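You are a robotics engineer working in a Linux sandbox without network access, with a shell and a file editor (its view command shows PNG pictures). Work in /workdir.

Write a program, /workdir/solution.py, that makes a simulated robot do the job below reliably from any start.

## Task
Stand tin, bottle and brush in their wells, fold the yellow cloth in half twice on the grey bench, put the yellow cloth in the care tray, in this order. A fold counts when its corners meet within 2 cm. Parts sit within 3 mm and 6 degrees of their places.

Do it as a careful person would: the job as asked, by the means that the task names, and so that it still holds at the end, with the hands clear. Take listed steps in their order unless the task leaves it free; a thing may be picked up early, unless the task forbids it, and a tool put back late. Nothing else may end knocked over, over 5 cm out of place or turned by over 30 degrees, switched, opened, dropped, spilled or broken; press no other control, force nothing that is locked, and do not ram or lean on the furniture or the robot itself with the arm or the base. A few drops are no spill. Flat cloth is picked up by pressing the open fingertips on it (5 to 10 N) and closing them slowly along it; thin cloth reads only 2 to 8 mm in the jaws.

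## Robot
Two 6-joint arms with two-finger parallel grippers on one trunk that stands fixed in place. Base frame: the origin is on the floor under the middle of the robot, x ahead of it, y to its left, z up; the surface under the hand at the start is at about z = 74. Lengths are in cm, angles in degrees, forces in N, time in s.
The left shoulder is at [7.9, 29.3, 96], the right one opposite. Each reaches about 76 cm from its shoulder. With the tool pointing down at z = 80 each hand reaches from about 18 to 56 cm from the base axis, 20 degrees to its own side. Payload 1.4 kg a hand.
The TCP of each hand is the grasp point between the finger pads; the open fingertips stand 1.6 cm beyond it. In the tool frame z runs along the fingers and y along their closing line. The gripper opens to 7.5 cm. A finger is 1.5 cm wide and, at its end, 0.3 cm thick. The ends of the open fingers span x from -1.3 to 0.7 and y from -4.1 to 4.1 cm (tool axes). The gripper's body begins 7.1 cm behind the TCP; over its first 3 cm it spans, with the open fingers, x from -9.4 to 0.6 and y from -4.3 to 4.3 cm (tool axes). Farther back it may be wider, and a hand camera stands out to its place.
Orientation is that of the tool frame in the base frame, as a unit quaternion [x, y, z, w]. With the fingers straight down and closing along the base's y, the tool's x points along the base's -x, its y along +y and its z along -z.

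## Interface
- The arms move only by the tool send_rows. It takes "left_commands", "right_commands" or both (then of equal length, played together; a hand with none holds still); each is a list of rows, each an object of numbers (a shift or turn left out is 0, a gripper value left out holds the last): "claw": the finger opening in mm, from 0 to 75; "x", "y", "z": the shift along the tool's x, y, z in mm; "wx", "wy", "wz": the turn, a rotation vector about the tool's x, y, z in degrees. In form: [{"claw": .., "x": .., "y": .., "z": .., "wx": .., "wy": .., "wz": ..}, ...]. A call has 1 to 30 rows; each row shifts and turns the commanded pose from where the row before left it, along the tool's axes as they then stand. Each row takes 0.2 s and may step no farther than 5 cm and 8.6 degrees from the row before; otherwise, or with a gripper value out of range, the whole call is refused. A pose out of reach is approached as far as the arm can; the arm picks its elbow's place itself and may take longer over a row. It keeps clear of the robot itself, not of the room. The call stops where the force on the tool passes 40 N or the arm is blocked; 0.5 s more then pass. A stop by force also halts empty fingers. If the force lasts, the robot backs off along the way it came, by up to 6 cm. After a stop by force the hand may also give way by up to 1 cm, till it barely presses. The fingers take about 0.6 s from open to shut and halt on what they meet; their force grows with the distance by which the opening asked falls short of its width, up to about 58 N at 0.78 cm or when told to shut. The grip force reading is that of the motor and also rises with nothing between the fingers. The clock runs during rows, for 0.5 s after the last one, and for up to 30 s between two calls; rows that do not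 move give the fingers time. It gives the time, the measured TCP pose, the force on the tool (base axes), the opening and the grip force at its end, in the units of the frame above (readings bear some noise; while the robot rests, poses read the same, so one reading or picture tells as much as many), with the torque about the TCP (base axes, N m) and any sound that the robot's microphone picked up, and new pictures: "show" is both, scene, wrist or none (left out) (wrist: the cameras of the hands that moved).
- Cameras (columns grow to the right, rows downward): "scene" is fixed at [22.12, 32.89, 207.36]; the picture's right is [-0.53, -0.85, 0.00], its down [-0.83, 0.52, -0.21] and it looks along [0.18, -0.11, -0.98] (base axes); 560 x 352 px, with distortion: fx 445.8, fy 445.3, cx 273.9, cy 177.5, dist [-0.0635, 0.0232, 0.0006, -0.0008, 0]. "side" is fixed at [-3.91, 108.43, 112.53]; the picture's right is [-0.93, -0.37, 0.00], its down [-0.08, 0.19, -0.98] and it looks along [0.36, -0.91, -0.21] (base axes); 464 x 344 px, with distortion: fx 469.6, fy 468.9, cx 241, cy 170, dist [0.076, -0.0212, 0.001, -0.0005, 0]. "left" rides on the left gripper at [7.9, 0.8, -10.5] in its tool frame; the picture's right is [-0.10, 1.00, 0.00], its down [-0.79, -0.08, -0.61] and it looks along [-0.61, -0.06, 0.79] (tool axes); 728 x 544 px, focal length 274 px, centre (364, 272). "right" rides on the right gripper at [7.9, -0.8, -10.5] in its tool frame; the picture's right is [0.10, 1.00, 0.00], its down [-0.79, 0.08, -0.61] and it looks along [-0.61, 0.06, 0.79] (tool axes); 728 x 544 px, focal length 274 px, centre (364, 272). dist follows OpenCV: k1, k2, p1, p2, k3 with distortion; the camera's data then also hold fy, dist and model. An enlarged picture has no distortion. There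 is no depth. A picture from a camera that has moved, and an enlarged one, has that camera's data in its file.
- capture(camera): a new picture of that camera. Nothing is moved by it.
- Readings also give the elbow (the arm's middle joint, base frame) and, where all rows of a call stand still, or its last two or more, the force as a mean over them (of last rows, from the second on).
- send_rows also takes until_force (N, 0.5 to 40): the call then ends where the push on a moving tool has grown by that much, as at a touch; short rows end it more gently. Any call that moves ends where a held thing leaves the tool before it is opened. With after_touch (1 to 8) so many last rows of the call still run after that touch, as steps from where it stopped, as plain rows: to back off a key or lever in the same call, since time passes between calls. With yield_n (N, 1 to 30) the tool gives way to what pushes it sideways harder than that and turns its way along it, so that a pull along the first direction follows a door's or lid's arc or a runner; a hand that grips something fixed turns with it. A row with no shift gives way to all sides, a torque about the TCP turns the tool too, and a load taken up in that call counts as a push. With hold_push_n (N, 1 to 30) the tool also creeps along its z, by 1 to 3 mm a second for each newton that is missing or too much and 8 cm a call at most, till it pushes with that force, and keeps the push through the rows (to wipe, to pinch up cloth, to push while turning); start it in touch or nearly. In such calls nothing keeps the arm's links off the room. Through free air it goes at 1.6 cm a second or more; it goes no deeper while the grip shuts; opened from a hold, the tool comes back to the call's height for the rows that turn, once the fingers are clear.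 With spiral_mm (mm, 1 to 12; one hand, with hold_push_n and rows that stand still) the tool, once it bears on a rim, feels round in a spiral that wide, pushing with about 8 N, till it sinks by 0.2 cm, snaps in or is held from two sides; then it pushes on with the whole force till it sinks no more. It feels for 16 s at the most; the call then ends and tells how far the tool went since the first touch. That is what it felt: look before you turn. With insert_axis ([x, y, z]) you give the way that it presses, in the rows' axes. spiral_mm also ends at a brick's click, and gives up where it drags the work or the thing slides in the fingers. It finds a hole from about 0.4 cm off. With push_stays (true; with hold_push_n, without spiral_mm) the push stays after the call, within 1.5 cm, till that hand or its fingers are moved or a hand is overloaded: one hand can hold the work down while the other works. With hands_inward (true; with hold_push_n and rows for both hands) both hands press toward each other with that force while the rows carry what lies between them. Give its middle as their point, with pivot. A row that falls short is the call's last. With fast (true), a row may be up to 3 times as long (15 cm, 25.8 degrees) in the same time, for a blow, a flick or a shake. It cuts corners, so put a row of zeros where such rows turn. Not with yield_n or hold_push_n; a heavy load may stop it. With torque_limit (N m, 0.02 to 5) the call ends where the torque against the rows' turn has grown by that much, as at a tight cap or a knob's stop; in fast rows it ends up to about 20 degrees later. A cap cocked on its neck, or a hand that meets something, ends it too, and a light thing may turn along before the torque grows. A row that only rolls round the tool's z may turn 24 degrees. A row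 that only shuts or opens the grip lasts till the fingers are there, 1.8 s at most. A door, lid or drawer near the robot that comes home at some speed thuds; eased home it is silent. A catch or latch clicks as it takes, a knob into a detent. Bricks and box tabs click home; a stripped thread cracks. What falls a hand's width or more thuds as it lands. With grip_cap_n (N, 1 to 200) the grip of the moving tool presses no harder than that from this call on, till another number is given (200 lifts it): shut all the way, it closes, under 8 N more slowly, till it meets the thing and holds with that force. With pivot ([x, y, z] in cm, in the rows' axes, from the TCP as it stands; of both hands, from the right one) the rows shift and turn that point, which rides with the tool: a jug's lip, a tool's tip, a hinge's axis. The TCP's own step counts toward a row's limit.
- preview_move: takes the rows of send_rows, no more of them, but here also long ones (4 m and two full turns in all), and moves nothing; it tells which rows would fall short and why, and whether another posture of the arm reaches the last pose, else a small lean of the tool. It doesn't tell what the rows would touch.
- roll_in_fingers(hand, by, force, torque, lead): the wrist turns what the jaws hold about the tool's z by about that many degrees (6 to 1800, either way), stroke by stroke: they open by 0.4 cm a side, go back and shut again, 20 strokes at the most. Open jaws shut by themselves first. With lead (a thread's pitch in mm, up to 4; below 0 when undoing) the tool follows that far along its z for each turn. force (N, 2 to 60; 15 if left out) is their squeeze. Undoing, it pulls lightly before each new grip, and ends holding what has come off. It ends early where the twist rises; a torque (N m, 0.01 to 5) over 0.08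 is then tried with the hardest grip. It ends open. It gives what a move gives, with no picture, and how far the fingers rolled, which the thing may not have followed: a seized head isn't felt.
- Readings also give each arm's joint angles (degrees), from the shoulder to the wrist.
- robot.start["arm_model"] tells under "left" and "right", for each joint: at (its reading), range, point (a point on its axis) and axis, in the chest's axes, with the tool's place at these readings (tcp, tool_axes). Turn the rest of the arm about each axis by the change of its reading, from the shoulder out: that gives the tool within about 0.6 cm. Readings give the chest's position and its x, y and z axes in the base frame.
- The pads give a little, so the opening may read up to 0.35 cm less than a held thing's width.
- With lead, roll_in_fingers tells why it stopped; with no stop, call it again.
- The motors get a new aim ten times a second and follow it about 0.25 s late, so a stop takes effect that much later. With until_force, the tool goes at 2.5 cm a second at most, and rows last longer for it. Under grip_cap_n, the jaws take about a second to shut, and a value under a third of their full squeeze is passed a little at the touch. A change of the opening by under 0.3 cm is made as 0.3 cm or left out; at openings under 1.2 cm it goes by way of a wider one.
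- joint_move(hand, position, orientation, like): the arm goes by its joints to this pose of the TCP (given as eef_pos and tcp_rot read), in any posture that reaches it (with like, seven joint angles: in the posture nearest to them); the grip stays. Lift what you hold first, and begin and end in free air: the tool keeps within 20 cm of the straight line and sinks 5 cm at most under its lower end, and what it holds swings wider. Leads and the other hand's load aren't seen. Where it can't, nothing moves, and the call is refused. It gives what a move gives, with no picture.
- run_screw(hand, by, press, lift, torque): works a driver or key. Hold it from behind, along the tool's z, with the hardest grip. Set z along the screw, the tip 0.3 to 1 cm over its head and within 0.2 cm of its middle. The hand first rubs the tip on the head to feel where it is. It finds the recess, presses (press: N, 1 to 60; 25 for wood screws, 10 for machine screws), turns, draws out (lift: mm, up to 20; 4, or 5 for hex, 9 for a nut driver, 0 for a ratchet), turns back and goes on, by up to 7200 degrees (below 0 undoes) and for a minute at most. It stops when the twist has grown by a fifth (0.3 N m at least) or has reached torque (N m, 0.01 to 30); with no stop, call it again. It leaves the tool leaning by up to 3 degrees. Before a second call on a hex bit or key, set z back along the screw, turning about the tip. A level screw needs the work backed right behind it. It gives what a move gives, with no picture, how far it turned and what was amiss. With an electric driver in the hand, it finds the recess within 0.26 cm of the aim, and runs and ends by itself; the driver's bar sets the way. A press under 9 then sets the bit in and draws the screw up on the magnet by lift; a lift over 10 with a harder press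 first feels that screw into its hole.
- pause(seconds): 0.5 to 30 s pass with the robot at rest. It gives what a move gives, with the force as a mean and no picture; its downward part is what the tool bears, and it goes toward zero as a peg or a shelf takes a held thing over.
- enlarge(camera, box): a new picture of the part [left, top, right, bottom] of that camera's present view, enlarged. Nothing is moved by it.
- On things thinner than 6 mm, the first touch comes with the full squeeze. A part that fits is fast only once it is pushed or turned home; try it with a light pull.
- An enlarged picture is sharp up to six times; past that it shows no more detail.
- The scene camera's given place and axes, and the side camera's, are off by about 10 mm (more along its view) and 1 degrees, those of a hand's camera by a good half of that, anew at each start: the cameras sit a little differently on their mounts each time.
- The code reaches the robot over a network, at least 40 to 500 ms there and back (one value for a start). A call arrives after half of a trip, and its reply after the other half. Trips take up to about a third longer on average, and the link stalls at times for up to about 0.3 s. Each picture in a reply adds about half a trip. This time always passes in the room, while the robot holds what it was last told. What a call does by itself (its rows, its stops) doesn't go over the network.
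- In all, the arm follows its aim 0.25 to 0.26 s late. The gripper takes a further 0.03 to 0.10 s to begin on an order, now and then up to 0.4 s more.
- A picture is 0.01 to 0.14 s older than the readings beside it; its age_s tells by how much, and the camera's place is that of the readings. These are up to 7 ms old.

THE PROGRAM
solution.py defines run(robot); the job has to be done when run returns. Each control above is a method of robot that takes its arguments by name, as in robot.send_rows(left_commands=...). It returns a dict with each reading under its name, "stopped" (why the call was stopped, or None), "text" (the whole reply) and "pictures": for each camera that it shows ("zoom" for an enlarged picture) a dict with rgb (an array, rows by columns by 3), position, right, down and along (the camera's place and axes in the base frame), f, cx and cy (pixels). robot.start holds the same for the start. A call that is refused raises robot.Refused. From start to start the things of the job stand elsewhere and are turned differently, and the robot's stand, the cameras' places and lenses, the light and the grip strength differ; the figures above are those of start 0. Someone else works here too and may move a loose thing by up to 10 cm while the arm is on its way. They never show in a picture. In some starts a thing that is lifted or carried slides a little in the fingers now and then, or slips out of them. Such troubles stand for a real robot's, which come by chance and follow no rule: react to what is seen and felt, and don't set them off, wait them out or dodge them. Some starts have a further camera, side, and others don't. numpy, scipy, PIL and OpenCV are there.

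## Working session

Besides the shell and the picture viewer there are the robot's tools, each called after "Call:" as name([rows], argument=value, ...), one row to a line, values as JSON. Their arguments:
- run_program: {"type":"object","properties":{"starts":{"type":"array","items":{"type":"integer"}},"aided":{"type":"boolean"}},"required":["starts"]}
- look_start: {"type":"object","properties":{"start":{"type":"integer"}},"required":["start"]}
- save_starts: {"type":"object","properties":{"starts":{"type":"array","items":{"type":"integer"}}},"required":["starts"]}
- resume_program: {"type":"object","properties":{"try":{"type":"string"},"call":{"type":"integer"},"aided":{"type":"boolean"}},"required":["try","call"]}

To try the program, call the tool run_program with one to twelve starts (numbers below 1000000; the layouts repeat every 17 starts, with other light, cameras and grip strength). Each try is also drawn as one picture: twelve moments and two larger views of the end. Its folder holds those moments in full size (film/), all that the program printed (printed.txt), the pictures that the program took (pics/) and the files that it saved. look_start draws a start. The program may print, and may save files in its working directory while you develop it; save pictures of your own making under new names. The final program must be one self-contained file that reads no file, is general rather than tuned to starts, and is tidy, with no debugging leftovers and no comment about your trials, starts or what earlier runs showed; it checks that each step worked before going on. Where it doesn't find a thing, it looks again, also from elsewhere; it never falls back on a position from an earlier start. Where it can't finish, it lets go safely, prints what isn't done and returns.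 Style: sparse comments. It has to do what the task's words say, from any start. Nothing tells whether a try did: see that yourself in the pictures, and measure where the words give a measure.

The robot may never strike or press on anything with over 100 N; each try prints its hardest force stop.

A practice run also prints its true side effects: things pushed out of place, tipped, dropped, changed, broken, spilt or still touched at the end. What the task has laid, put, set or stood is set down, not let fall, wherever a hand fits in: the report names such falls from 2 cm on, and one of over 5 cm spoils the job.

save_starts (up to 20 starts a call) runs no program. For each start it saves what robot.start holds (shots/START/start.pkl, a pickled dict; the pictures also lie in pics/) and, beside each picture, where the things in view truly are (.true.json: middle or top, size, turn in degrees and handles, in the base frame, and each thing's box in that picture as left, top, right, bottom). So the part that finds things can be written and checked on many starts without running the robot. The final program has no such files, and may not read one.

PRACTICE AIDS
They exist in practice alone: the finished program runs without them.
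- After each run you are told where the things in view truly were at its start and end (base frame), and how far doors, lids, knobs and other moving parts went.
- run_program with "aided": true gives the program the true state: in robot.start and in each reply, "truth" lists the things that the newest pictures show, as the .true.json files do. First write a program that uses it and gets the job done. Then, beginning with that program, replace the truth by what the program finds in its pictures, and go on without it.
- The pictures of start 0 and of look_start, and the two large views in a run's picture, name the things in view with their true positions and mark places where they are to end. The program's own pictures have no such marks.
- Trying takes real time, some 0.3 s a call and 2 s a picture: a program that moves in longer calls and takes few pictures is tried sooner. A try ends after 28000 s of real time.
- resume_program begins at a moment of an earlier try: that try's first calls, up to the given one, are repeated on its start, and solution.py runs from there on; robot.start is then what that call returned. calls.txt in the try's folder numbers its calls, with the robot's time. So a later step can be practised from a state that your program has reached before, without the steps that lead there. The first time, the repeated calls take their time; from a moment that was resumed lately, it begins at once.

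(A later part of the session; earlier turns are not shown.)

```bash
cd /workdir; cat src/c_tray.py src/d_arm.py
```

```text
# ---------------------------------------------------------------- the tray

TRAY_HALF, TRAY_TOP, TRAY_FLOOR, WELL_WALL = (10.5, 18.0), 2.4, 0.6, 0.49
TIN_WELL, BOTTLE_WELL, BRUSH_WELL, CLOTH_BAY = (5.73, -10.53), (-4.0, -14.03), (-4.0, -7.41), (0.0, 7.2)
TO_BROWN, TO_PALE = (1.0, -1.0, 0.0), (-0.25, 0.35, 0.35)


def tray_edges(eye):
    model = [wall_outline(rectangle(TRAY_HALF, 0.8), 0, TRAY_TOP, eye, TO_PALE)]
    for outside in (0, 1):
        wall = outside * WELL_WALL
        for (points, normals), top in ((circle(2.89 + wall, 40, TIN_WELL), 1.33),
                                       (circle(1.68 + wall, 28, BOTTLE_WELL), 1.5),
                                       (rectangle((4.62 + wall, 1.72 + wall), 0.6, BRUSH_WELL), 1.3)):
            model.append(wall_outline((points, normals * (2 * outside - 1)), TRAY_FLOOR, top, eye, TO_BROWN))
    return np.concatenate(model)


def tray_pattern():
    """Points on and around the tray, with the weights of brown and of green at each."""
    grid = np.mgrid[-12.5:12.6:1.0, -20.5:20.6:1.0].reshape(2, -1).T
    inside = (np.abs(grid) < TRAY_HALF).all(1)
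    rims = np.concatenate([circle(3.15, 20, TIN_WELL)[0], circle(1.95, 12, BOTTLE_WELL)[0],
                           rectangle((4.85, 1.95), 1.0, BRUSH_WELL)[0]])
    points = np.r_[np.c_[grid, np.full(len(grid), 1.5)], np.c_[rims, np.full(len(rims), 1.3)]]
    return (points, np.r_[np.where(inside, 1.0, -3.0), np.zeros(len(rims))],
            np.r_[np.zeros(len(grid)), np.full(len(rims), 2.0)])


def tray_merit(view):
    """A function that tells how well a pose of the tray suits the colours in the view."""
    points, brown_weight, green_weight = tray_pattern()
    brown, green = is_brown(view.rgb), is_green(view.rgb)

    def merit(pose):
        pixels = view.pixels(points, pose)
        seen = view.shows(pixels)
        column, row = np.rint(pixels[seen]).astype(int).T
        return brown_weight[seen] @ brown[row, column] + green_weight[seen] @ green[row, column]

    return merit


def align_tray(view, guess, pivot, doubt):
    """A rough pose of the tray, by a narrowing search around the guess."""
    merit, best = tray_merit(view), np.zeros(6)
    scatter = np.random.default_rng(0).normal(size=(5, 400, 6)) * doubt
    for scale, changes in zip((1.0, 0.6, 0.35, 0.2, 0.12), scatter):
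        best = max(best + scale * np.r_[np.zeros((1, 6)), changes],
                   key=lambda change: merit(guess @ about(pivot, change)) - 2 * norm(change / doubt) ** 2)
    return guess @ about(pivot, best)


def search_tray(view):
    """The tray's rough pose, from a view of the whole bench."""
    plan = Plan(view, (15, -65), (85, 45), BENCH + 1.5, 0.5)
    brown = (is_brown(plan.rgb) & plan.seen).astype(np.float32)
    grid = np.moveaxis(np.mgrid[-24:24.1:0.5, -24:24.1:0.5], 0, -1)
    poses = []
    for yaw in range(-90, 90, 3):
        beyond = (np.abs(grid @ turn([0, 0, yaw])[:2, :2]) - TRAY_HALF).max(-1)
        pattern = np.where(beyond < 0, 1, np.where(beyond < 2.5, -2, 0)).astype(np.float32)
        match = cv2.filter2D(brown, -1, pattern, borderType=cv2.BORDER_CONSTANT)
        place = plan.place(*np.unravel_index(match.argmax(), match.shape))
        poses += [flat(*place, yaw), flat(*place, yaw + 180)]
    return max(poses, key=tray_merit(view))


# ---------------------------------------------------------------- the arms

FINGERTIP = np.array([0.1, 0.0, 1.6])
FINGER_BACK = np.array([[0.65, 0.31, 1.3], [0.64, 0.74, -1.1], [0.65, 2.355, -5.0]])
FINGER_FRONT = np.array([[-0.74, 0, 1.3], [-1.98, 0, -0.2], [-3.12, 0, -2.2], [-4.03, 0, -3.6]])
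FINGER_END = np.array([[0.64, 0.1, 1.6], [0.64, 0.2, 1.6]])
MOUNT_DOUBT = np.array([0.5, 0.5, 0.5, 0.35, 0.35, 0.9])


def finger_edges(opening):
    model = []
    for side in (-1, 1):
        mirror = np.array([1, side, 1])
        for line, outward, count in ((FINGER_BACK, (0, 1, 0), 9), (FINGER_FRONT, (0, -1, 0), 4), (FINGER_END, UP, 4)):
            line = (line + [0, opening / 2, 0]) * mirror
            for start, end in zip(line, line[1:]):
                points = np.linspace(start, end, count + 2)[1:-1]
                model.append(edges(points, unit(end - start), outward * mirror, (0.15, 0.15, 0.15)))
    return np.concatenate(model)


def hand_blocks(opening):
    """Convex pieces that cover the gripper, in the tool's frame."""
    blocks = [np.array([[x, y, z] for x in (-9.5, 0.9) for y in (-6.3, 6.3) for z in (-5.4, -14)])]
    tip = [[0.85, -0.15, 1.8], [0.85, 0.5, 1.8], [-0.8, -0.15, 1.8], [-0.8, 0.5, 1.8]]
    waist = [[0.85, -0.15, -1.1], [0.85, 0.95, -1.1], [-2.8, -0.15, -1.1], [-2.8, 0.95, -1.1]]
    root = [[0.85, -0.15, -6.0], [0.85, 3.0, -6.0], [-6.2, -0.15, -6.0], [-6.2, 3.0, -6.0]]
    for piece in (tip + waist, waist + root):
        blocks += [(np.array(piece) + [0, opening / 2, 0]) * [1, side, 1] for side in (-1, 1)]
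    return blocks


class Arm:
    """One arm's geometry, and how its true pose differs from the pose that it reads."""

    # Joint offsets, the base's turn and shift, and the camera's turn and shift on its mount.
    USUAL = np.r_[np.zeros(6), 0.1, -0.7, 0.1, 0, 0, -0.2, np.zeros(6)]
    DOUBT = np.r_[0.5, 0.6, 0.6, 4.0, 2.0, 3.0, 0.25, 0.6, 1.5, 3.0, 3.0, 0.6]
    PLAY = np.array([0.15, 0.15, 0.15, 0.2, 0.2, 0.2])
    SAG = np.array([0, 0, 0, 0.07, 0.1, 0])
    # How far each joint stays behind its aim by friction.
    LAG = np.array([0.15, 1.1, 0.65, 0.55, 0.65, 0.5])

    def __init__(self, name, start):
        self.name, self.side = name, 1.0 if name == "left" else -1.0
        self.foot = np.array(start["arm_model"][name]["point"][0]) + start["chest position"]
        self.shoulder_height = start["arm_model"][name]["point"][1][2] + start["chest position"][2]
        self.update(start)
        self.restart(self.read)
        self.mount = inverse(self.read) @ stated_pose(start["pictures"][name])
        self.errors = self.USUAL.copy()
        self.mount_guess, self.mount_weight = np.zeros(6), np.diag(1 / MOUNT_DOUBT)
        self.sightings = []

    def update(self, reply):
        self.read = frame(Rotation.from_quat(reply[self.name + "_tcp_rot"]).as_matrix(), reply[self.name + "_eef_pos"])
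        self.opening = reply[self.name + "_grip_width"]
        self.force = np.array(reply[self.name + "_ft_force"])
        self.torque = np.array(reply[self.name + "_ft_torque"])

    def restart(self, read):
        """Takes the robot's aim to be this pose. The goal is where the reading is meant to be."""
        self.aim, self.goal, self.lead = read, read, np.zeros(6)

    def joints(self, pose):
        """The six joints' angles, axes and places for a tool pose as read."""
        wrist, along = apply(pose, [-4.43, 0, -16.6]), pose[:3, 2]
        swing = bearing(wrist - self.foot)
        ahead, across = np.r_[heading(swing), 0], np.r_[heading(swing + 90), 0]
        nose = unit(np.cross(along, across))
        knuckle = wrist + 7.4 * np.cross(nose, across)
        shoulder = np.r_[self.foot[:2] + 2.0 * ahead[:2], self.shoulder_height]
        out, up = (knuckle - shoulder) @ ahead, knuckle[2] - shoulder[2]
        bend = np.arccos(np.clip((out ** 2 + up ** 2 - 26.4 ** 2 - 25.22 ** 2) / (2 * 26.4 * 25.22), -1, 1))
        lift = np.arctan2(out, up) - np.arctan2(25.22 * np.sin(bend), 26.4 + 25.22 * np.cos(bend))
        elbow = shoulder + 26.4 * (np.sin(lift) * ahead + np.cos(lift) * UP)
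        pitch = np.arctan2(-nose[2], nose @ ahead) + np.pi - lift - bend
        roll = np.arctan2(-pose[:3, 0] @ np.cross(nose, along), -pose[:3, 0] @ nose)
        angles = np.degrees([np.radians(swing), lift, bend, pitch, np.arcsin(along @ across), roll])
        angles += [0, 0, 13.76, -13.76, 0, 0]
        return angles, [UP, across, across, across, nose, -along], [self.foot, shoulder, elbow, knuckle, wrist, wrist]

    def angles(self, pose):
        return self.joints(pose)[0]

    def turned(self, pose, angles, sag=np.zeros(6)):
        """The pose after the joints have turned by these angles, and given way to the hand's weight."""
        _, axes, places = self.joints(pose)
        weight, total = apply(pose, [-4.2, 0, -12.5]), np.eye(4)
        for axis, place, angle, give in zip(axes, places, angles, sag):
            lever = weight - place
            total = total @ about(place, np.r_[axis * (angle + give * (lever[0] * axis[1] - lever[1] * axis[0])), 0, 0, 0])
        return total @ pose

    def as_true(self, read, errors):
        return about(self.foot, errors[6:12]) @ self.turned(read, errors[:6], self.SAG)

    @property
    def pose(self):
        return self.as_true(self.read, self.errors)

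    @property
    def camera_on_tool(self):
        return self.mount @ about(np.zeros(3), self.errors[12:])

    def as_read(self, pose):
        read = pose
        for _ in range(3):
            read = read @ inverse(self.as_true(read, self.errors)) @ pose
        return read

    def reaches(self, pose, margin=1.0):
        swing, lift, bend, pitch, yaw, roll = self.angles(self.as_read(pose))
        return (22 + 14 * margin < bend < 174 - 6 * margin and abs(pitch) < 87 - 5 * margin
                and abs(roll) < 116 - 8 * margin and abs(yaw) < 60 and lift > -40 and abs(swing) < 100)

    def aim_for(self, pose):
        """The aim that brings the tool on to this true pose, each joint being led against its friction."""
        read = self.as_read(pose)
        self.lead = np.clip(self.lead + 4 * (self.angles(read) - self.angles(self.goal)), -self.LAG, self.LAG)
        self.goal = read
        return self.turned(read, self.lead)

    def corrected_aim(self):
        """The aim that takes out what each joint still misses of the goal."""
        miss = self.angles(self.goal) - self.angles(self.read)
        way = np.sign(miss)
        lead = way * np.clip(way * (self.lead + miss), 0.6 * self.LAG, self.LAG + 1.0)
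        self.lead = np.where(np.abs(miss) > 0.1, lead, self.lead)
        return self.turned(self.goal, self.lead)

    def miss(self):
        """How far the tool is from its goal, in cm and in degrees."""
        change = change_of(self.read[:3, 3], self.goal @ inverse(self.read))
        return norm(change[3:]), norm(change[:3])

    def row_to(self, aim):
        step = inverse(self.aim) @ aim
        share = min(1.0, 4.9 / max(norm(step[:3, 3]), 1e-9), 8.5 / max(norm(turn_vector(step[:3, :3])), 1e-9))
        step = between(np.eye(4), step, share)
        self.aim = self.aim @ step
        values = np.r_[10 * step[:3, 3], turn_vector(step[:3, :3])]
        return dict(zip(("x", "y", "z", "wx", "wy", "wz"), values.round(4).tolist()))

    def toward(self, place):
        return bearing(np.asarray(place)[:2] - self.foot[:2])

    def fit_fingers(self, view, opening):
        """Finds the camera's place on its mount from the outline of the fingers."""
        view.pose = np.eye(4)
        model, pivot = finger_edges(opening), self.mount[:3, 3]
        fits = []
        for x, y, z in np.mgrid[-0.5:0.6:0.5, -0.5:0.6:0.5, -1.4:1.5:1.4].reshape(3, -1).T:
            guess = inverse(self.mount @ frame(place=[x, y, z]))
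            fits.append(Fit(view, guess, lambda eye: model, [0.6] * 3 + [1.0] * 3, (14, 9, 6, 4, 3, 3), pivot))
        best = max(fits, key=lambda fit: fit.hits)
        if best.share < 0.6:
            return False
        self.mount_guess = change_of(np.zeros(3), inverse(self.mount) @ inverse(best.pose))
        self.mount_weight = np.diag(1 / np.array([0.2, 0.3, 0.3, 0.06, 0.06, 0.08]))
        self.calibrate()
        return True

    def add_sighting(self, read, camera, fit, guess, pivot):
        """Notes where a fit of the tray puts the camera at this reading."""
        _, axes, places = self.joints(read)
        to_tray = inverse(guess)
        play = np.array([change_of(pivot, to_tray @ about(place, np.r_[axis * angle, 0, 0, 0]) @ guess)
                         for axis, place, angle in zip(axes, places, self.PLAY)])
        spread = np.linalg.inv(fit.information + 1e-3 * np.eye(6)) + play.T @ play + 0.03 ** 2 * np.eye(6)
        self.sightings.append((read, camera, guess, pivot, np.linalg.cholesky(np.linalg.inv(spread)).T))
        self.calibrate()

    def calibrate(self):
        def misses(errors):
            on_tool = self.mount @ about(np.zeros(3), errors[12:])
            out = [(errors - self.USUAL)[:12] / self.DOUBT, self.mount_weight @ (errors[12:] - self.mount_guess)]
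            for read, camera, tray, pivot, weight in self.sightings[:6] + self.sightings[6:][-6:]:
                expected = self.as_true(read, errors) @ on_tool
                out.append(weight @ change_of(pivot, inverse(tray) @ expected @ inverse(camera) @ tray))
            return np.concatenate(out)

        self.errors = least_squares(misses, self.errors, loss="soft_l1", f_scale=2.5, max_nfev=4).x


def stated_pose(picture):
    axes = np.array([picture["right"], picture["down"], picture["along"]], float).T
    return frame(nearest_rotation(axes), picture["position"])
```

```bash
cd /workdir; cat src/e_rig.py dev/dbg.py dev/cl0.py dev/x4.py dev/build.sh
```

```text
# ---------------------------------------------------------------- moving and looking

class Rig:
    """The robot, moved along paths of true poses."""

    def __init__(self, robot):
        self.robot = robot
        self.arms = self.left, self.right = Arm("left", robot.start), Arm("right", robot.start)
        self.tray = None

    def note(self, reply):
        for arm in self.arms:
            arm.update(reply)

    def play(self, aims, openings=None, **options):
        """Sends the arms through their aims and openings, row by row. Returns why it stopped, or None."""
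        for first in range(0, len(next(iter(aims.values()))), 30):
            commands = {}
            for arm, poses in aims.items():
                rows = [arm.row_to(pose) for pose in poses[first:first + 30]]
                for row, opening in zip(rows, (openings or {}).get(arm, [])[first:]):
                    row["claw"] = round(10 * float(opening), 2)
                commands[arm.name + "_commands"] = rows
            reply = self.robot.send_rows(**commands, **options)
            self.note(reply)
            if reply["stopped"]:
                for arm in aims:
                    arm.restart(arm.read)
                return reply["stopped"]
        return None

    def move(self, paths, step=3.0, rest=3, opening=None, **options):
        """Moves the arms in step along straight lines through their lists of poses."""
        aims = {arm: [] for arm in paths}
        last = {arm: arm.as_true(arm.goal, arm.errors) for arm in paths}
        for poses in zip(*paths.values()):
            changes = [inverse(last[arm]) @ pose for arm, pose in zip(paths, poses)]
            count = max(max(norm(c[:3, 3]) / step, norm(turn_vector(c[:3, :3])) / 6.5) for c in changes)
            for arm, pose in zip(paths, poses):
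                shares = np.linspace(0, 1, int(count) + 2)[1:]
                aims[arm] += [arm.aim_for(between(last[arm], pose, share)) for share in shares]
                last[arm] = pose
        aims = {arm: poses + poses[-1:] * rest for arm, poses in aims.items()}
        return self.play(aims, None if opening is None else {arm: [opening] for arm in paths}, **options)

    def settle(self, arms, near=0.15, level=0.35, tries=4):
        """Brings the tools to their goals, to so many cm and degrees."""
        for _ in range(tries):
            off = [arm for arm in arms if (np.array(arm.miss()) > (near, level)).any()]
            if not off or self.play({arm: [arm.corrected_aim()] * 3 for arm in off}):
                break

    def grip(self, arms, openings, **options):
        """Sets the fingers to these openings, one after the other."""
        return self.play({arm: [arm.aim] * len(openings) for arm in arms}, {arm: openings for arm in arms}, **options)

    def jump(self, arm, pose):
        """Goes through free air by the joints, which also makes the robot's aim known."""
        read = arm.as_read(pose)
        swing, lift, bend, pitch, yaw, roll = arm.angles(read)
        like = [-arm.side * swing, lift, 0.0, bend, pitch, 90 + arm.side * yaw, arm.side * roll]
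        self.note(self.robot.joint_move(hand=arm.name, position=read[:3, 3].tolist(), like=[float(a) for a in like],
                                        orientation=Rotation.from_matrix(read[:3, :3]).as_quat().tolist()))
        arm.restart(read)
        self.play({arm: [read] * 2})

    def look(self, arm):
        view = View(self.robot.capture(camera=arm.name)["pictures"][arm.name], arm.pose @ arm.camera_on_tool)
        for block in hand_blocks(arm.opening):
            view.hide(block, arm.pose)
        return view

    def sight_tray(self, arm, view):
        """Calibrates the arm on the tray in this view, and corrects the view's pose."""
        eye = apply(inverse(self.tray), view.pose[:3, 3])
        doubt = np.array([4.0, 4.0, 4.0, 2.5, 2.5, 1.2]) / (1 + len(arm.sightings[:5]))
        guess = self.tray if len(arm.sightings) > 4 else align_tray(view, self.tray, eye, doubt)
        fit = Fit(view, guess, tray_edges, [2, 2, 2, 1, 1, 1], (12, 8, 5, 3, 3), eye)
        if fit.hits < 120 or fit.share < 0.45:
            return False
        view.pose = self.tray @ inverse(fit.pose) @ view.pose
        arm.add_sighting(arm.read, view.pose, fit, self.tray, eye)
        return True


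def within_reach(arm, place, yaw, lean, roll=0.0):
    """The pose nearest to this one that the arm reaches, by leaning more or else staying short."""
    inward = unit(np.r_[arm.foot[:2] - place[:2], 0])
    for short in np.arange(0, 40, 2.0):
        for extra in np.arange(0, max(36 - lean, 1), 5.0):
            pose = pointing(place + short * inward, yaw, lean + extra) @ frame(turn([roll, 0, 0]))
            if arm.reaches(pose):
                return pose
    raise Unfinished("no pose within the %s arm's reach" % arm.name)


def park(rig, arm):
    swing = 40 if arm is rig.left else -35
    rig.jump(arm, pointing(np.r_[arm.foot[:2] + 22 * heading(swing), BENCH + 22], swing, 10))


def locate_tray(rig):
    for attempt in range(3):
        picture = rig.robot.capture(camera="scene")["pictures"]["scene"]
        matrix = np.array([[picture["f"], 0, picture["cx"]], [0, picture.get("fy", picture["f"]), picture["cy"]], [0, 0, 1]])
        square = np.array([matrix[0], [0, picture["f"], picture["cy"]], matrix[2]])
        straight = cv2.undistort(np.asarray(picture["rgb"]), matrix, np.array(picture.get("dist", np.zeros(5))), None, square)
        view = View(dict(picture, rgb=straight), stated_pose(picture))
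        fit = Fit(view, search_tray(view), tray_edges, [1, 1, 3, 1, 1, 1], (5, 4, 3, 2, 2))
        if fit.share > 0.3:
            rig.tray = flat(*fit.pose[:2, 3], bearing(fit.pose[:3, 0]))
            return
        for arm in rig.arms:
            park(rig, arm)
    raise Unfinished("the tray was not found")


# Poses for calibration: the tool's place from the tray's middle, its yaw, lean and roll.
SURVEY = {
    "right": [(-8, -5, 20, 10, 25, 0), (-5, -12, 15, 65, 15, 8), (4, -6, 15, 5, 25, -8), (-6, 4, 15, -35, 20, 0),
              (-12, -8, 14, 15, 35, 0), (0, -6, 14, -10, 0, 0), (-4, -6, 17, 40, 30, -6), (-8, -2, 15, -15, 20, 8)],
    "left": [(-6, 8, 20, -55, 30, 0), (-12, 10, 14, -30, 35, 8), (2, 12, 14, -100, 25, -8), (-14, -2, 15, 0, 25, 0),
             (-2, 22, 12, -85, 30, 0), (-12, 16, 11, -10, 5, 0), (-6, 10, 16, -70, 30, 6), (-10, 6, 14, -20, 25, -6)],
}


def survey(rig, arm):
    """Calibrates an arm from pictures of the tray and of its own fingers."""
    brightest = None
    for x, y, height, yaw, lean, roll in SURVEY[arm.name]:
        rig.jump(arm, within_reach(arm, rig.tray[:3, 3] + [x, y, height], yaw, lean, roll))
        view = rig.look(arm)
        rig.sight_tray(arm, view)
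        brightest = view.rgb if brightest is None else np.maximum(brightest, view.rgb)
        if len(arm.sightings) == 6:
            break
    if len(arm.sightings) < 4:
        raise Unfinished("the %s arm could not be calibrated" % arm.name)
    view.rgb, view.hidden = brightest, np.zeros_like(view.hidden)
    arm.fit_fingers(view, arm.opening)


# ---- development aids
import pickle as _pk, time as _time
np.set_printoptions(precision=2, suppress=True, linewidth=220)
_T0 = _time.time()
def LOG(*a):
    with open('dbg.txt', 'a') as f: print(*a, file=f)
class Spy:
    def __init__(s, robot):
        s.r = robot; s.start = robot.start; s.Refused = robot.Refused; s.n = 0; s.truth = {t['name']: t for t in robot.start.get('truth', [])}; s.clock = 0
    def __getattr__(s, name):
        def call(**kw):
            t = _time.time(); r = getattr(s.r, name)(**kw); s.n += 1; s.last = r
            for x in r.get('truth', []): s.truth[x['name']] = x
            s.clock = r.get('clock', s.clock)
            hs = [h for h in ('left', 'right') if h + '_commands' in kw or kw.get('hand') == h]
            LOG('  #%d %s t=%.1f real=%.1f' % (s.n, name, s.clock, _time.time() - t), {k: (len(v) if k.endswith('commands') else v) for k, v in kw.items() if k not in ('position', 'orientation', 'like')},
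                *['%s p=%s F=%s T=%s w=%.2f g=%.0f' % (h[0], r[h + '_eef_pos'], r[h + '_ft_force'], r[h + '_ft_torque'], r[h + '_grip_width'], r[h + '_gripper_force']) for h in hs], r.get('stopped') or '')
            return r
        return call
_add = Arm.add_sighting
def _add2(self, read, camera, fit, guess, pivot):
    e = self.as_true(read, self.errors) @ self.camera_on_tool
    tcp = self.as_true(read, self.errors)[:3, 3]
    LOG('sighting', self.name, len(self.sightings), 'hits', fit.hits, 'share %.2f' % fit.share, 'predicted miss', change_of(tcp, camera @ inverse(e)))
    _add(self, read, camera, fit, guess, pivot)
Arm.add_sighting = _add2
def TW(rig):
    O = np.array(rig.robot.truth['care tray']['top']) + [0, -7.2, -0.6]
    return rig.tray @ inverse(flat(O[0], O[1]))
def true_corners(rig):
    return apply(TW(rig), rig.robot.truth['yellow cloth']['own_corners'])
def zoom(rig, cam, P, half):
    P = apply(inverse(TW(rig)), P)
    if cam not in rig.robot.start['pictures']: return
    p = rig.robot.start['pictures'][cam]; q = np.array([p['right'], p['down'], p['along']]) @ (np.array(P) - p['position'])
    u = q[:2] / q[2] * p['f'] + [p['cx'], p['cy']]; H, W = p['rgb'].shape[:2]; a = half * p['f'] / q[2]; c = a * H / W
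    u = np.clip(u, [a, c], [W - a, H - c])
    return rig.robot.enlarge(camera=cam, box=[int(u[0] - a), int(u[1] - c), int(u[0] + a), int(u[1] + c)])
def tips(arm):
    return apply(arm.pose, [[0.1, s * (arm.opening / 2 + 0.15), 1.6] for s in (-1, 1)])
def setup(robot, arms='rl'):
    robot = Spy(robot); rig = Rig(robot)
    locate_tray(rig)
    park(rig, rig.left)
    for arm in (rig.right, rig.left):
        if arm.name[0] in arms: survey(rig, arm)
        if arm is rig.right: park(rig, arm)
    return rig
LAYER = 0.2
def tip_pose(point, rotation):
    return frame(rotation, np.asarray(point) - rotation @ FINGERTIP)
def tip_of(P): return apply(P, FINGERTIP)
def upright(yaw, lean=0): return pointing([0, 0, 0], yaw, lean)[:3, :3]
def level_rotation(arm, point, line, also=None):
    for lean in (0, 5, -5, 10, -10, 15, -15, 20, -20, 25, -25, 30):
        for yaw in sorted((line + 90, line - 90), key=lambda y: abs(wrap(y - arm.toward(point)))):
            if all(arm.reaches(tip_pose(point + [0, 0, h], upright(yaw, lean))) for h in (-0.5, 4)): return upright(yaw, lean), yaw
    raise Unfinished('reach')
def carried(arm, R0, point):
    for lean in np.arange(0, 50, 2.5):
        P = tip_pose(point, turn(-lean * np.r_[heading(arm.toward(point) + 90), 0]) @ R0)
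        if arm.reaches(P): return P
    raise Unfinished('reach2 %s %s' % (arm.name, point))
def scoop(rig, jobs, force=6):
    """jobs: arm -> (edge point, inward, depth, gap, rise, follow)"""
    poses, yaws = {}, {}
    for a, (p, inw, depth, gap, rise, follow) in jobs.items():
        mid = np.r_[p[:2], BENCH + rise / 2] + (depth - gap) / 2 * inw
        R, yaws[a] = level_rotation(a, mid, bearing(inw))
        poses[a] = tip_pose(mid, turn(np.degrees(rise / (depth + gap)) * np.cross(inw, UP)) @ R)
    W = {a: j[2] + j[3] for a, j in jobs.items()}
    rig.play({a: [a.aim] for a in jobs}, {a: [W[a]] for a in jobs})
    rig.move({a: [carried(a, P[:3, :3], tip_of(P) + [0, 0, 8]), shifted(P, [0, 0, 1.4])] for a, P in poses.items()})
    rig.settle(list(jobs), 0.2, 0.5, 3)
    for a, (p, inw, depth, gap, rise, follow) in jobs.items():
        P = shifted(poses[a], [0, 0, -0.1])
        rig.move({a: [P]}, step=0.6, rest=1)
        rig.grip([a], [W[a]] * 4, hold_push_n=force, show='wrist'); LOG('tips down', a.name, tips(a).ravel(), 'torque', a.torque @ np.cross(inw, UP), 'off', (tip_of(a.pose) - tip_of(P)) @ inw)
        for attempt in range(3):
            w0 = a.opening; ws = list(np.arange(w0 - 0.35, 1.25, -0.35)) + [0]; A = a.aim
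            aims = [shifted(A, follow * (w0 - w) / 2 * inw) for w in ws]
            if not rig.play({a: aims}, {a: ws}, hold_push_n=force, show='wrist'): break
        LOG('tips shut', a.name, tips(a).ravel(), 'w', a.opening, 'moved', (tip_of(a.pose) - tip_of(P)) @ inw)
        a.goal = a.read; a.lead = np.zeros(6)
    rig.move({a: [shifted(a.pose, [0, 0, 3])] for a in jobs}, step=1.0, show='wrist')
    for a in jobs:
        a.aim = a.turned(a.read, a.lead); a.goal = a.read
    LOG('lifted', [a.opening for a in jobs])
    return yaws
def release(rig, ways, wipe=4.0, height=0.9, W=4.0):
    arms = list(ways)
    rig.settle(arms, 0.25, 1.0, 2)
    LOG('laid at', [tip_of(a.pose) for a in arms])
    rig.grip(arms, [1.5, 2.5, W], show='wrist')
    rig.move({a: [carried(a, a.pose[:3, :3], np.r_[tip_of(a.pose)[:2], 0] + k * d + [0, 0, h]) for k, h in ((wipe, BENCH + height), (wipe + 1, BENCH + 8))] for a, d in ways.items()}, step=1.0, show='wrist')
def truth(rig, tag, side=True):
    C = true_corners(rig); zoom(rig, 'side' if side else 'scene', C.mean(0), 20 if side else 25); C = true_corners(rig); LOG(tag, C.ravel()); return C
def fold1(rig, V):
    L, R = rig.left, rig.right
    rig.robot.capture(camera='scene'); C = true_corners(rig); LOG('corners', C.ravel())
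    order = np.argsort(C[:, 0]); near = order[:2][np.argsort(-C[order[:2], 1])]; far = order[2:][np.argsort(-C[order[2:], 1])]
    e = unit(C[near[1]] - C[near[0]]); inw = np.cross(UP, e); inset = V.get('inset', 2.0)
    jobs = {a: (C[i] + inset * s * e, inw, v[0], 0.9, v[1], v[2]) for a, i, s, v in ((L, near[0], 1, V['L']), (R, near[1], -1, V['R']))}
    yaws = scoop(rig, jobs)
    span = norm((tip_of(L.pose) - tip_of(R.pose))[:2])
    edge = rig.tray[0, 3] - 24.5; X = min(max(edge + 19, 46), C[far, 0].mean() - 4); Y = max(rig.tray[1, 3] + 18 + 5, 2) + 15.15
    R0 = {a: upright(yaws[a] - bearing(inw)) for a in jobs}
    at = lambda a, x, h: carried(a, R0[a], np.array([x, Y + a.side * span / 2, BENCH + h]))
    rig.move({a: [at(a, X - 27 + 1.5, 6), at(a, X - 27 + 11, 12)] for a in jobs}, step=1.5, show='wrist')
    C = truth(rig, 'dragged')
    e = unit(C[far[1]] - C[far[0]]); inw = np.cross(UP, e); mid = C[far].mean(0); mid[2] = BENCH
    R0 = {a: turn([0, 0, bearing(inw)]) @ R0[a] for a in jobs}
    end = {a: mid - a.side * span / 2 * e - jobs[a][2] * inw for a in jobs}
    rig.move({a: [carried(a, R0[a], end[a] - k * inw + [0, 0, h]) for k, h in ((10, 11), (5, 6.5), (1.5, 3), (0, 1.3))] for a in jobs}, step=1.5)
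    truth(rig, 'down')
    release(rig, {a: inw for a in jobs}, V.get('wipe', 4.0))
    C = truth(rig, 'fold1')
    LOG('GAPS1', V, np.array([((C[n] - C[f]) @ inw, (C[n] - C[f]) @ e, C[n, 2] - BENCH) for n, f in zip(near, far)]).ravel(), 'lower moved', (C[far].mean(0) - mid)[:2])
    return near, far
def fold2(rig, V, near, far):
    L, R = rig.left, rig.right
    park(rig, R); C = true_corners(rig)
    e = unit(C[far[1]] - C[far[0]]); e[2] = 0; inw = np.cross(UP, e)
    left = [near[0], far[0]]; right = [near[1], far[1]]
    out = min(C[left] @ e); p = C[far[0]] - V.get('along', 6.0) * inw; p = p + (out - p @ e) * e
    depth, rise, follow = V['two']
    yaws = scoop(rig, {L: (p, e, depth, 1.2, rise, follow)})
    truth(rig, 'lift2')
    p0 = np.r_[tip_of(L.pose)[:2], BENCH]; end = p + (C[right].mean(0) - C[left].mean(0)) - depth * e; end[2] = BENCH
    R0 = upright(yaws[L]); D = norm(end - p0)
    rig.move({L: [carried(L, R0, p0 + k * (end - p0) + [0, 0, h]) for k, h in ((0.2, 7), (0.5, 12))]}, step=1.5, show='wrist')
    truth(rig, 'top2')
    rig.move({L: [carried(L, R0, p0 + k * (end - p0) + [0, 0, h]) for k, h in ((0.8, 7), (0.95, 3.5), (1, 1.8))]}, step=1.5)
    truth(rig, 'down2')
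    release(rig, {L: e}, 4.5, 1.4, 5.0)
    C = truth(rig, 'fold2'); ref = C[far[1]]
    LOG('GAPS2', V['two'], np.array([((C[i] - ref) @ inw, (C[i] - ref) @ e, C[i, 2] - BENCH) for i in (near[1], near[0], far[0])]).ravel(), 'max %.1f' % max(norm(a - b) for a in C for b in C))
    park(rig, L); truth(rig, 'fold2', False)
    return inw, e
def carry(rig, V, inw, e):
    R = rig.right; C = true_corners(rig)
    out = max(C @ e); p = C.mean(0) - V.get('along4', 6.0) * inw; p = p + (out - p @ e) * e
    depth, rise, follow = V['four']
    yaws = scoop(rig, {R: (p, -e, depth, 1.2, rise, follow)})
    truth(rig, 'lift4')
    p0 = np.r_[tip_of(R.pose)[:2], BENCH]; R0 = upright(yaws[R] - bearing(inw))
    end = apply(rig.tray, [7.5 - V.get('along4', 6.0), 7.2 - 7.5 + depth, 0])
    rig.move({R: [carried(R, R0, p0 + [0, 2, 9]), carried(R, R0, p0 + [0, 4, 17]), carried(R, R0, end + [0, 11, 17])]}, step=1.5, show='wrist')
    truth(rig, 'top4')
    rig.move({R: [carried(R, R0, end + [0, k, h]) for k, h in ((10, 12), (5, 7), (1.5, 3.8), (0, 2.0))]}, step=1.5, show='wrist')
    rig.grip([R], [1.5, 3, 5], show='wrist')
    rig.move({R: [carried(R, R0, end + [0, 0, 12])]}, step=1.5, show='wrist')
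    C = truth(rig, 'tray')
    LOG('GAPS4', V['four'], apply(inverse(rig.tray), C).ravel(), 'max %.1f' % max(norm(a - b) for a in C for b in C))
    park(rig, R); truth(rig, 'tray', False)
KEYS = [(28.5, 45.5), (37, 31), (38.0, 37.8), (37, 33), (37.5, 35.1), (38, 27), (34, 36), (37, 25), (33, 30), (34.3, 29.8), (38, 41), (40, 28), (24.7, 28.8), (33, 44), (32, 34), (34, 38), (42, 27)]
def layout(robot):
    c = np.array([t for t in robot.start['truth'] if t['name'] == 'yellow cloth'][0]['own_corners'][0][:2])
    return int(np.argmin(np.linalg.norm(np.array(KEYS) - c, axis=1)))
def run(robot):
    k = layout(robot); rig = setup(robot)
    one = [(d, r, f) for d in (1.8, 2.4, 3.0) for r in (0.0, 0.15) for f in (0, 1)]
    two = [(d, r, f) for d in (2.6, 3.4) for r in (0.15, 0.3, 0.45) for f in (0, 1)]
    four = [(d, r, f) for d in (3.2, 4.4) for r in (0.3, 0.55, 0.8) for f in (0.5, 1)]
    V = dict(L=one[k % 12], R=one[(k + 5) % 12], two=two[k % 12], four=four[(k + 3) % 12])
    try:
        near, far = fold1(rig, V)
        inw, e = fold2(rig, V, near, far)
        carry(rig, V, inw, e)
    except Unfinished as why:
        LOG('UNFINISHED', why)
#!/bin/bash
# usage: build.sh [extra dev file]
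cd /workdir; cat src/*.py > solution.py
for f in "$@"; do cat $f >> solution.py; done
```

```bash
cd /workdir; ls runs/011_start5 runs/011_start5/pics | head -120; cat runs/011_start5/printed.txt | head -30; cat dev/pick.py dev/last.py dev/mont.py; cat shots/0/pics/*left*.true.json 2>/dev/null | head -50; ls shots/0 shots/0/pics
```

```text
runs/011_start5:
calls.txt
dbg.txt
film
film.png
pics
printed.txt
solution.py

runs/011_start5/pics:
000_left.json
000_left.png
000_right.json
000_right.png
000_scene.json
000_scene.png
000_side.json
000_side.png
001_scene.json
001_scene.png
007_right.json
007_right.png
010_right.json
010_right.png
014_right.json
014_right.png
017_right.json
017_right.png
021_right.json
021_right.png
024_right.json
024_right.png
028_right.json
028_right.png
034_left.json
034_left.png
037_left.json
037_left.png
041_left.json
041_left.png
044_left.json
044_left.png
048_left.json
048_left.png
051_left.json
051_left.png
052_scene.json
052_scene.png
060_left.json
060_left.png
062_left.json
062_left.png
064_right.json
064_right.png
065_right.json
065_right.png
067_left.json
067_left.png
067_right.json
067_right.png
068_left.json
068_left.png
068_right.json
068_right.png
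070_zoom.json
070_zoom.png
072_zoom.json
072_zoom.png
076_left.json
076_left.png
076_right.json
076_right.png
078_left.json
078_left.png
078_right.json
078_right.png
079_zoom.json
079_zoom.png
090_left.json
090_left.png
092_left.json
092_left.png
093_left.json
093_left.png
094_zoom.json
094_zoom.png
095_left.json
095_left.png
097_zoom.json
097_zoom.png
099_zoom.json
099_zoom.png
103_left.json
103_left.png
104_left.json
104_left.png
105_zoom.json
105_zoom.png
109_zoom.json
109_zoom.png
115_right.json
115_right.png
116_right.json
116_right.png
118_right.json
118_right.png
119_zoom.json
119_zoom.png
120_right.json
120_right.png
122_zoom.json
122_zoom.png
123_right.json
123_right.png
124_right.json
124_right.png
125_right.json
125_right.png
126_zoom.json
126_zoom.png
import sys,glob,subprocess,re,cv2,numpy as np
# usage: pick.py run starts camera indexes cols width [crop l,t,r,b]
run,starts,cam,idx,cols,w=sys.argv[1:7]; crop=[int(v) for v in sys.argv[7].split(',')] if len(sys.argv)>7 else None
ims=[]
for s in starts.split(','):
    f=sorted(glob.glob(f'runs/{run}_start{s}/pics/*_{cam}.png'))
    for i in idx.split(','):
        try: g=f[int(i)]
        except IndexError: g=f[-1]
        im=cv2.imread(g)
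        if crop: im=im[crop[1]:crop[3],crop[0]:crop[2]]
        W=int(w); H=int(W*im.shape[0]/im.shape[1]) if not ims else ims[0].shape[0]
        im=cv2.resize(im,(W,H),interpolation=cv2.INTER_AREA if W<im.shape[1] else cv2.INTER_CUBIC)
        cv2.putText(im,s+':'+g.split('/')[-1][:-4],(3,14),0,0.5,(255,0,255),1); ims.append(im)
c=int(cols); ims+=[ims[0]*0]*(-len(ims)%c)
cv2.imwrite('t.png',np.vstack([np.hstack(ims[i:i+c]) for i in range(0,len(ims),c)]))
import sys,glob,subprocess
d,n,cols,w=sys.argv[1],int(sys.argv[2]),sys.argv[3],sys.argv[4]
f=sorted(glob.glob(d+'/pics/*.png'))[-n:]
subprocess.run(['python','dev/mont.py','t.png',cols,w]+f)
import sys
from PIL import Image, ImageDraw
def mont(files,out,n=3,w=546,crop=None):
    ims=[Image.open(f).convert('RGB') for f in files]
    if crop: ims=[i.crop(crop) for i in ims]
    h=max(int(i.size[1]*w/i.size[0]) for i in ims)
    m=Image.new('RGB',(w*n,h*((len(ims)+n-1)//n)))
    for k,(i,f) in enumerate(zip(ims,files)):
        i=i.resize((w,int(i.size[1]*w/i.size[0])),Image.LANCZOS); ImageDraw.Draw(i).text((3,3),f.split('/')[-1][:-4],fill=(255,0,255))
        m.paste(i,((k%n)*w,(k//n)*h))
    m.save(out)
if __name__=='__main__':
    mont(sys.argv[4:],sys.argv[1],int(sys.argv[2]),int(sys.argv[3]))
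{"time_s": 0.0, "things": [{"name": "green wax tin", "centre": [28.4, 0.7, 75.2], "size": [5.6, 5.6, 2.4], "yaw": -108.0, "tilt": 0, "foot_top_z": [74.0, 76.4], "box": [119, 53, 200, 129]}, {"name": "wooden polishing brush", "centre": [29.3, -17.4, 75.4], "size": [3.2, 9.0, 2.8], "yaw": 47.0, "tilt": 0, "foot_top_z": [74.0, 76.8], "box": [0, 90, 27, 184]}, {"name": "leather cream bottle", "centre": [30.2, -25.4, 77.4], "size": [3.2, 3.2, 6.8], "yaw": -87.0, "tilt": 0, "foot_top_z": [74.0, 80.8]}, {"name": "yellow cloth", "centre": [41.6, 27.6, 74.1], "corners": [[53.9, 10.4, 74.1], [58.4, 40.3, 74.1], [28.5, 45.5, 74.1], [23.9, 15.6, 74.1]], "top_z": 74.2, "own_corners": [[28.5, 45.5, 74.1], [23.9, 15.6, 74.1], [53.9, 10.4, 74.1], [58.4, 40.3, 74.1]], "lies_open": 1.0, "box": [310, 0, 672, 277]}, {"name": "grey bench", "top": [63.8, 0.3, 74.0], "size": [118.0, 81.5], "yaw": -90.0}, {"name": "care tray", "top": [47.5, -7.0, 74.6], "size": [20.0, 19.4], "yaw": -90.0}, {"name": "wooden care tray", "centre": [47.5, -14.2, 75.2], "size": [36.0, 21.0, 2.4], "yaw": -90.0, "tilt": 0, "foot_top_z": [74.0, 76.4], "box": [0, 174, 295, 332]}]}shots/0:
pics
start.pkl

shots/0/pics:
000_left.json
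000_left.png
000_left.true.json
000_right.json
000_right.png
000_right.true.json
000_scene.json
000_scene.png
000_scene.true.json
000_side.json
000_side.png
000_side.true.json
```

View /workdir/start0/pics/000_scene.png

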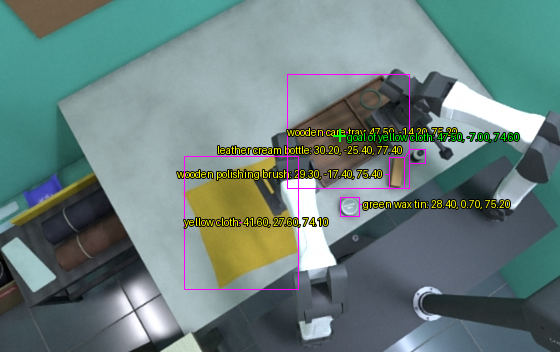

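```bash
cd /workdir; python dev/pick.py 011 5 zoom 0,1,2,3,4,5,6,7,8,9,10 3 520; for s in 0 1 2 3 4 5 6 7 8 9 10 11; do echo "== $s"; grep -E "GAPS|UNFIN|lifted" runs/011_start$s/dbg.txt | cut -c1-200; done; head -5 runs/011_start5/calls.txt
```

```text
== 0
lifted [0.0, 0.19]
GAPS1 {'L': (1.8, 0.0, 0), 'R': (2.4, 0.0, 1), 'two': (2.6, 0.15, 0), 'four': (3.2, 0.55, 1)} [-21.85  15.33   0.1   -3.7   -0.01   1.1 ] lower moved [2.2  0.85]
lifted [0.17]
GAPS2 (2.6, 0.15, 0) [ -2.38  -2.3    1.3   -3.53 -24.47   0.1   10.07  -6.6    2.8 ] max 24.7
lifted [0.58]
GAPS4 (3.2, 0.55, 1) [-3.  57.8  0.1  3.8 36.7  1.3  6.7 35.4  0.1 14.8 44.1  2.8] max 24.4
== 1
lifted [0.0, 0.18]
GAPS1 {'L': (1.8, 0.0, 1), 'R': (2.4, 0.15, 0), 'two': (2.6, 0.15, 1), 'four': (3.2, 0.8, 0.5)} [-23.86   8.52   0.1   -0.57  -0.87   1.8 ] lower moved [ 1.7  -0.65]
lifted [0.1]
GAPS2 (2.6, 0.15, 1) [ -0.47   0.17   0.9   -2.31 -24.9    0.1    7.78  -7.6    0.1 ] max 25.1
lifted [0.17]
GAPS4 (3.2, 0.8, 0.5) [-1.  26.2  1.2  5.4  1.6  0.7 -6.8 18.1  0.1  3.9 20.2  0.1] max 25.4
== 2
lifted [0.0, 0.08]
GAPS1 {'L': (1.8, 0.15, 0), 'R': (2.4, 0.15, 1), 'two': (2.6, 0.3, 0), 'four': (3.2, 0.8, 1)} [-23.8   10.92   0.1   -3.04   0.16   2.2 ] lower moved [0.3  0.15]
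lifted [0.0]
GAPS2 (2.6, 0.3, 0) [ -3.41  -0.29   2.   -24.34 -18.01   0.1   -0.26 -28.62   0.1 ] max 30.3
lifted [0.0]
GAPS4 (3.2, 0.8, 1) [-23.1  40.3   0.1  -5.9  19.3   1.8  -2.2  18.1   0.1   2.7  46.6   0.1] max 30.5
== 3
lifted [0.0, 0.22]
GAPS1 {'L': (1.8, 0.15, 1), 'R': (3.0, 0.0, 0), 'two': (2.6, 0.3, 1), 'four': (4.4, 0.3, 0.5)} [-24.55  11.72   0.1   -6.06   1.2    1.1 ] lower moved [ 3.75 -0.86]
lifted [0.17]
GAPS2 (2.6, 0.3, 1) [ -5.93  -0.4    2.1  -10.82 -22.06   0.1    9.52  -4.61   0.3 ] max 26.8
lifted [0.28]
GAPS4 (4.4, 0.3, 0.5) [-6.3 24.9  0.1  3.6  2.   3.3  0.7  1.   0.7  0.4 14.9  0.7] max 25.2
== 4
lifted [0.0, 0.22]
GAPS1 {'L': (2.4, 0.0, 0), 'R': (3.0, 0.0, 1), 'two': (2.6, 0.45, 0), 'four': (4.4, 0.3, 1)} [-25.    10.56   0.1   -2.63  -1.41   1.6 ] lower moved [ 1.01 -0.63]
lifted [0.0]
GAPS2 (2.6, 0.45, 0) [ -2.62  -1.42   1.6  -25.22 -19.51   0.1   -0.12 -30.24   0.1 ] max 31.9
lifted [0.28]
GAPS4 (4.4, 0.3, 1) [-10.7  20.6   0.1  11.8   5.4   3.6   4.    4.7   0.7   9.5  30.    0.1] max 27.4
== 5
lifted [0.18, 0.22]
GAPS1 {'L': (2.4, 0.0, 1), 'R': (3.0, 0.15, 0), 'two': (2.6, 0.45, 1), 'four': (4.4, 0.55, 0.5)} [ 0.04  0.5   1.1  -0.89 -1.24  1.7 ] lower moved [ 0.05 -0.1 ]
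lifted [0.18]
GAPS2 (2.6, 0.45, 1) [-0.59 -1.16  1.5  -1.73 -0.27  1.5  -1.59 -1.18  1.2 ] max 2.3
lifted [0.29]
GAPS4 (4.4, 0.55, 0.5) [ 6.5  2.   3.   4.2  3.5  0.7 -4.7 15.4  0.7  5.3  3.1  3.3] max 17.6
== 6
lifted [0.14, 0.17]
GAPS1 {'L': (2.4, 0.15, 0), 'R': (3.0, 0.15, 1), 'two': (3.4, 0.15, 0), 'four': (4.4, 0.55, 1)} [-1.79  0.38  0.2  -4.26 -1.32  2.1 ] lower moved [1.25 0.8 ]
lifted [0.2]
GAPS2 (3.4, 0.15, 0) [ -2.42  -1.76   1.8   -3.6   -0.35   2.6    2.89 -21.53   0.1 ] max 22.3
lifted [0.37]
GAPS4 (4.4, 0.55, 1) [ 5.9  2.5  0.7  6.8  5.3  2.6  8.3  4.6  0.7  5.4 24.2  0.1] max 21.7
== 7
lifted [0.13, 0.0]
GAPS1 {'L': (2.4, 0.15, 1), 'R': (1.8, 0.0, 0), 'two': (3.4, 0.15, 1), 'four': (4.4, 0.8, 0.5)} [ -1.32   0.97   0.5  -22.34  -8.4    0.4 ] lower moved [0.45 0.2 ]
lifted [0.43]
GAPS2 (3.4, 0.15, 1) [-23.27  -6.36   0.6  -16.59   1.02   1.2  -12.96  -1.5    1.3 ] max 24.1
lifted [0.0]
GAPS4 (4.4, 0.8, 0.5) [-10.5  28.9   0.9 -19.2  34.    0.6   4.9  35.    0.1  -7.9  32.4   1.3] max 24.1
== 8
lifted [0.0, 0.07]
GAPS1 {'L': (3.0, 0.0, 0), 'R': (1.8, 0.0, 1), 'two': (3.4, 0.3, 0), 'four': (4.4, 0.8, 1)} [-22.25  15.62   0.4   -3.65   0.12   0.5 ] lower moved [1.95 0.26]
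lifted [0.17]
GAPS2 (3.4, 0.3, 0) [ -3.68  -1.25   0.5  -10.05 -26.04   0.3    7.76  -4.6    0.2 ] max 27.9
lifted [0.58]
GAPS4 (4.4, 0.8, 1) [-14.6  57.    0.3  -8.   32.7   0.6  -4.1  31.7   0.1   3.6  36.    0.1] max 27.8
== 9
lifted [0.25, 0.15]
GAPS1 {'L': (3.0, 0.0, 1), 'R': (1.8, 0.15, 0), 'two': (3.4, 0.3, 1), 'four': (3.2, 0.3, 0.5)} [-14.59  -1.9    1.5  -13.88  -3.49   0.4 ] lower moved [ 3.27 -1.08]
lifted [0.15]
GAPS2 (3.4, 0.3, 1) [-14.39  -2.06   0.4   -5.81 -12.86   0.8   -0.21  -2.39   0.3 ] max 14.5
lifted [0.15]
GAPS4 (3.2, 0.3, 0.5) [ 1.6 28.8  0.8 -8.8 12.3  0.7  0.9  7.9  0.7  7.8 29.   0.3] max 23.6
== 10
lifted [0.18, 0.0]
GAPS1 {'L': (3.0, 0.15, 0), 'R': (1.8, 0.15, 1), 'two': (3.4, 0.45, 0), 'four': (3.2, 0.3, 1)} [ -0.47   2.08   3.7  -25.81 -13.35   0.1 ] lower moved [1.86 0.99]
lifted [0.29]
GAPS2 (3.4, 0.45, 0) [-27.94  -7.65   0.1  -19.15   0.35   1.4  -15.05  -3.38   0.7 ] max 29.0
lifted [0.0]
GAPS4 (3.2, 0.3, 1) [-13.9  30.2   1.4 -25.4  33.2   0.1   2.9  39.4   0.1 -12.   35.4   0.7] max 29.0
== 11
lifted [0.0, 0.2]
GAPS1 {'L': (3.0, 0.15, 1), 'R': (2.4, 0.0, 0), 'two': (3.4, 0.45, 1), 'four': (3.2, 0.55, 0.5)} [-23.86  10.86   0.2   -2.28  -0.04   2.2 ] lower moved [ 1.1  -0.08]
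lifted [0.0]
GAPS2 (3.4, 0.45, 1) [ -2.5   -0.18   2.2  -23.3  -16.99   0.2    0.2  -28.86   0.1 ] max 28.9
lifted [0.26]
GAPS4 (3.2, 0.55, 0.5) [ 2.6 25.7  1.   5.9  4.6  0.8 -0.7 17.   0.7  2.4 30.5  0.1] max 26.1
1 0.1 s capture
2 2.1 s joint_move
3 3.0 s send_rows
4 4.4 s joint_move
5 5.3 s send_rows
```

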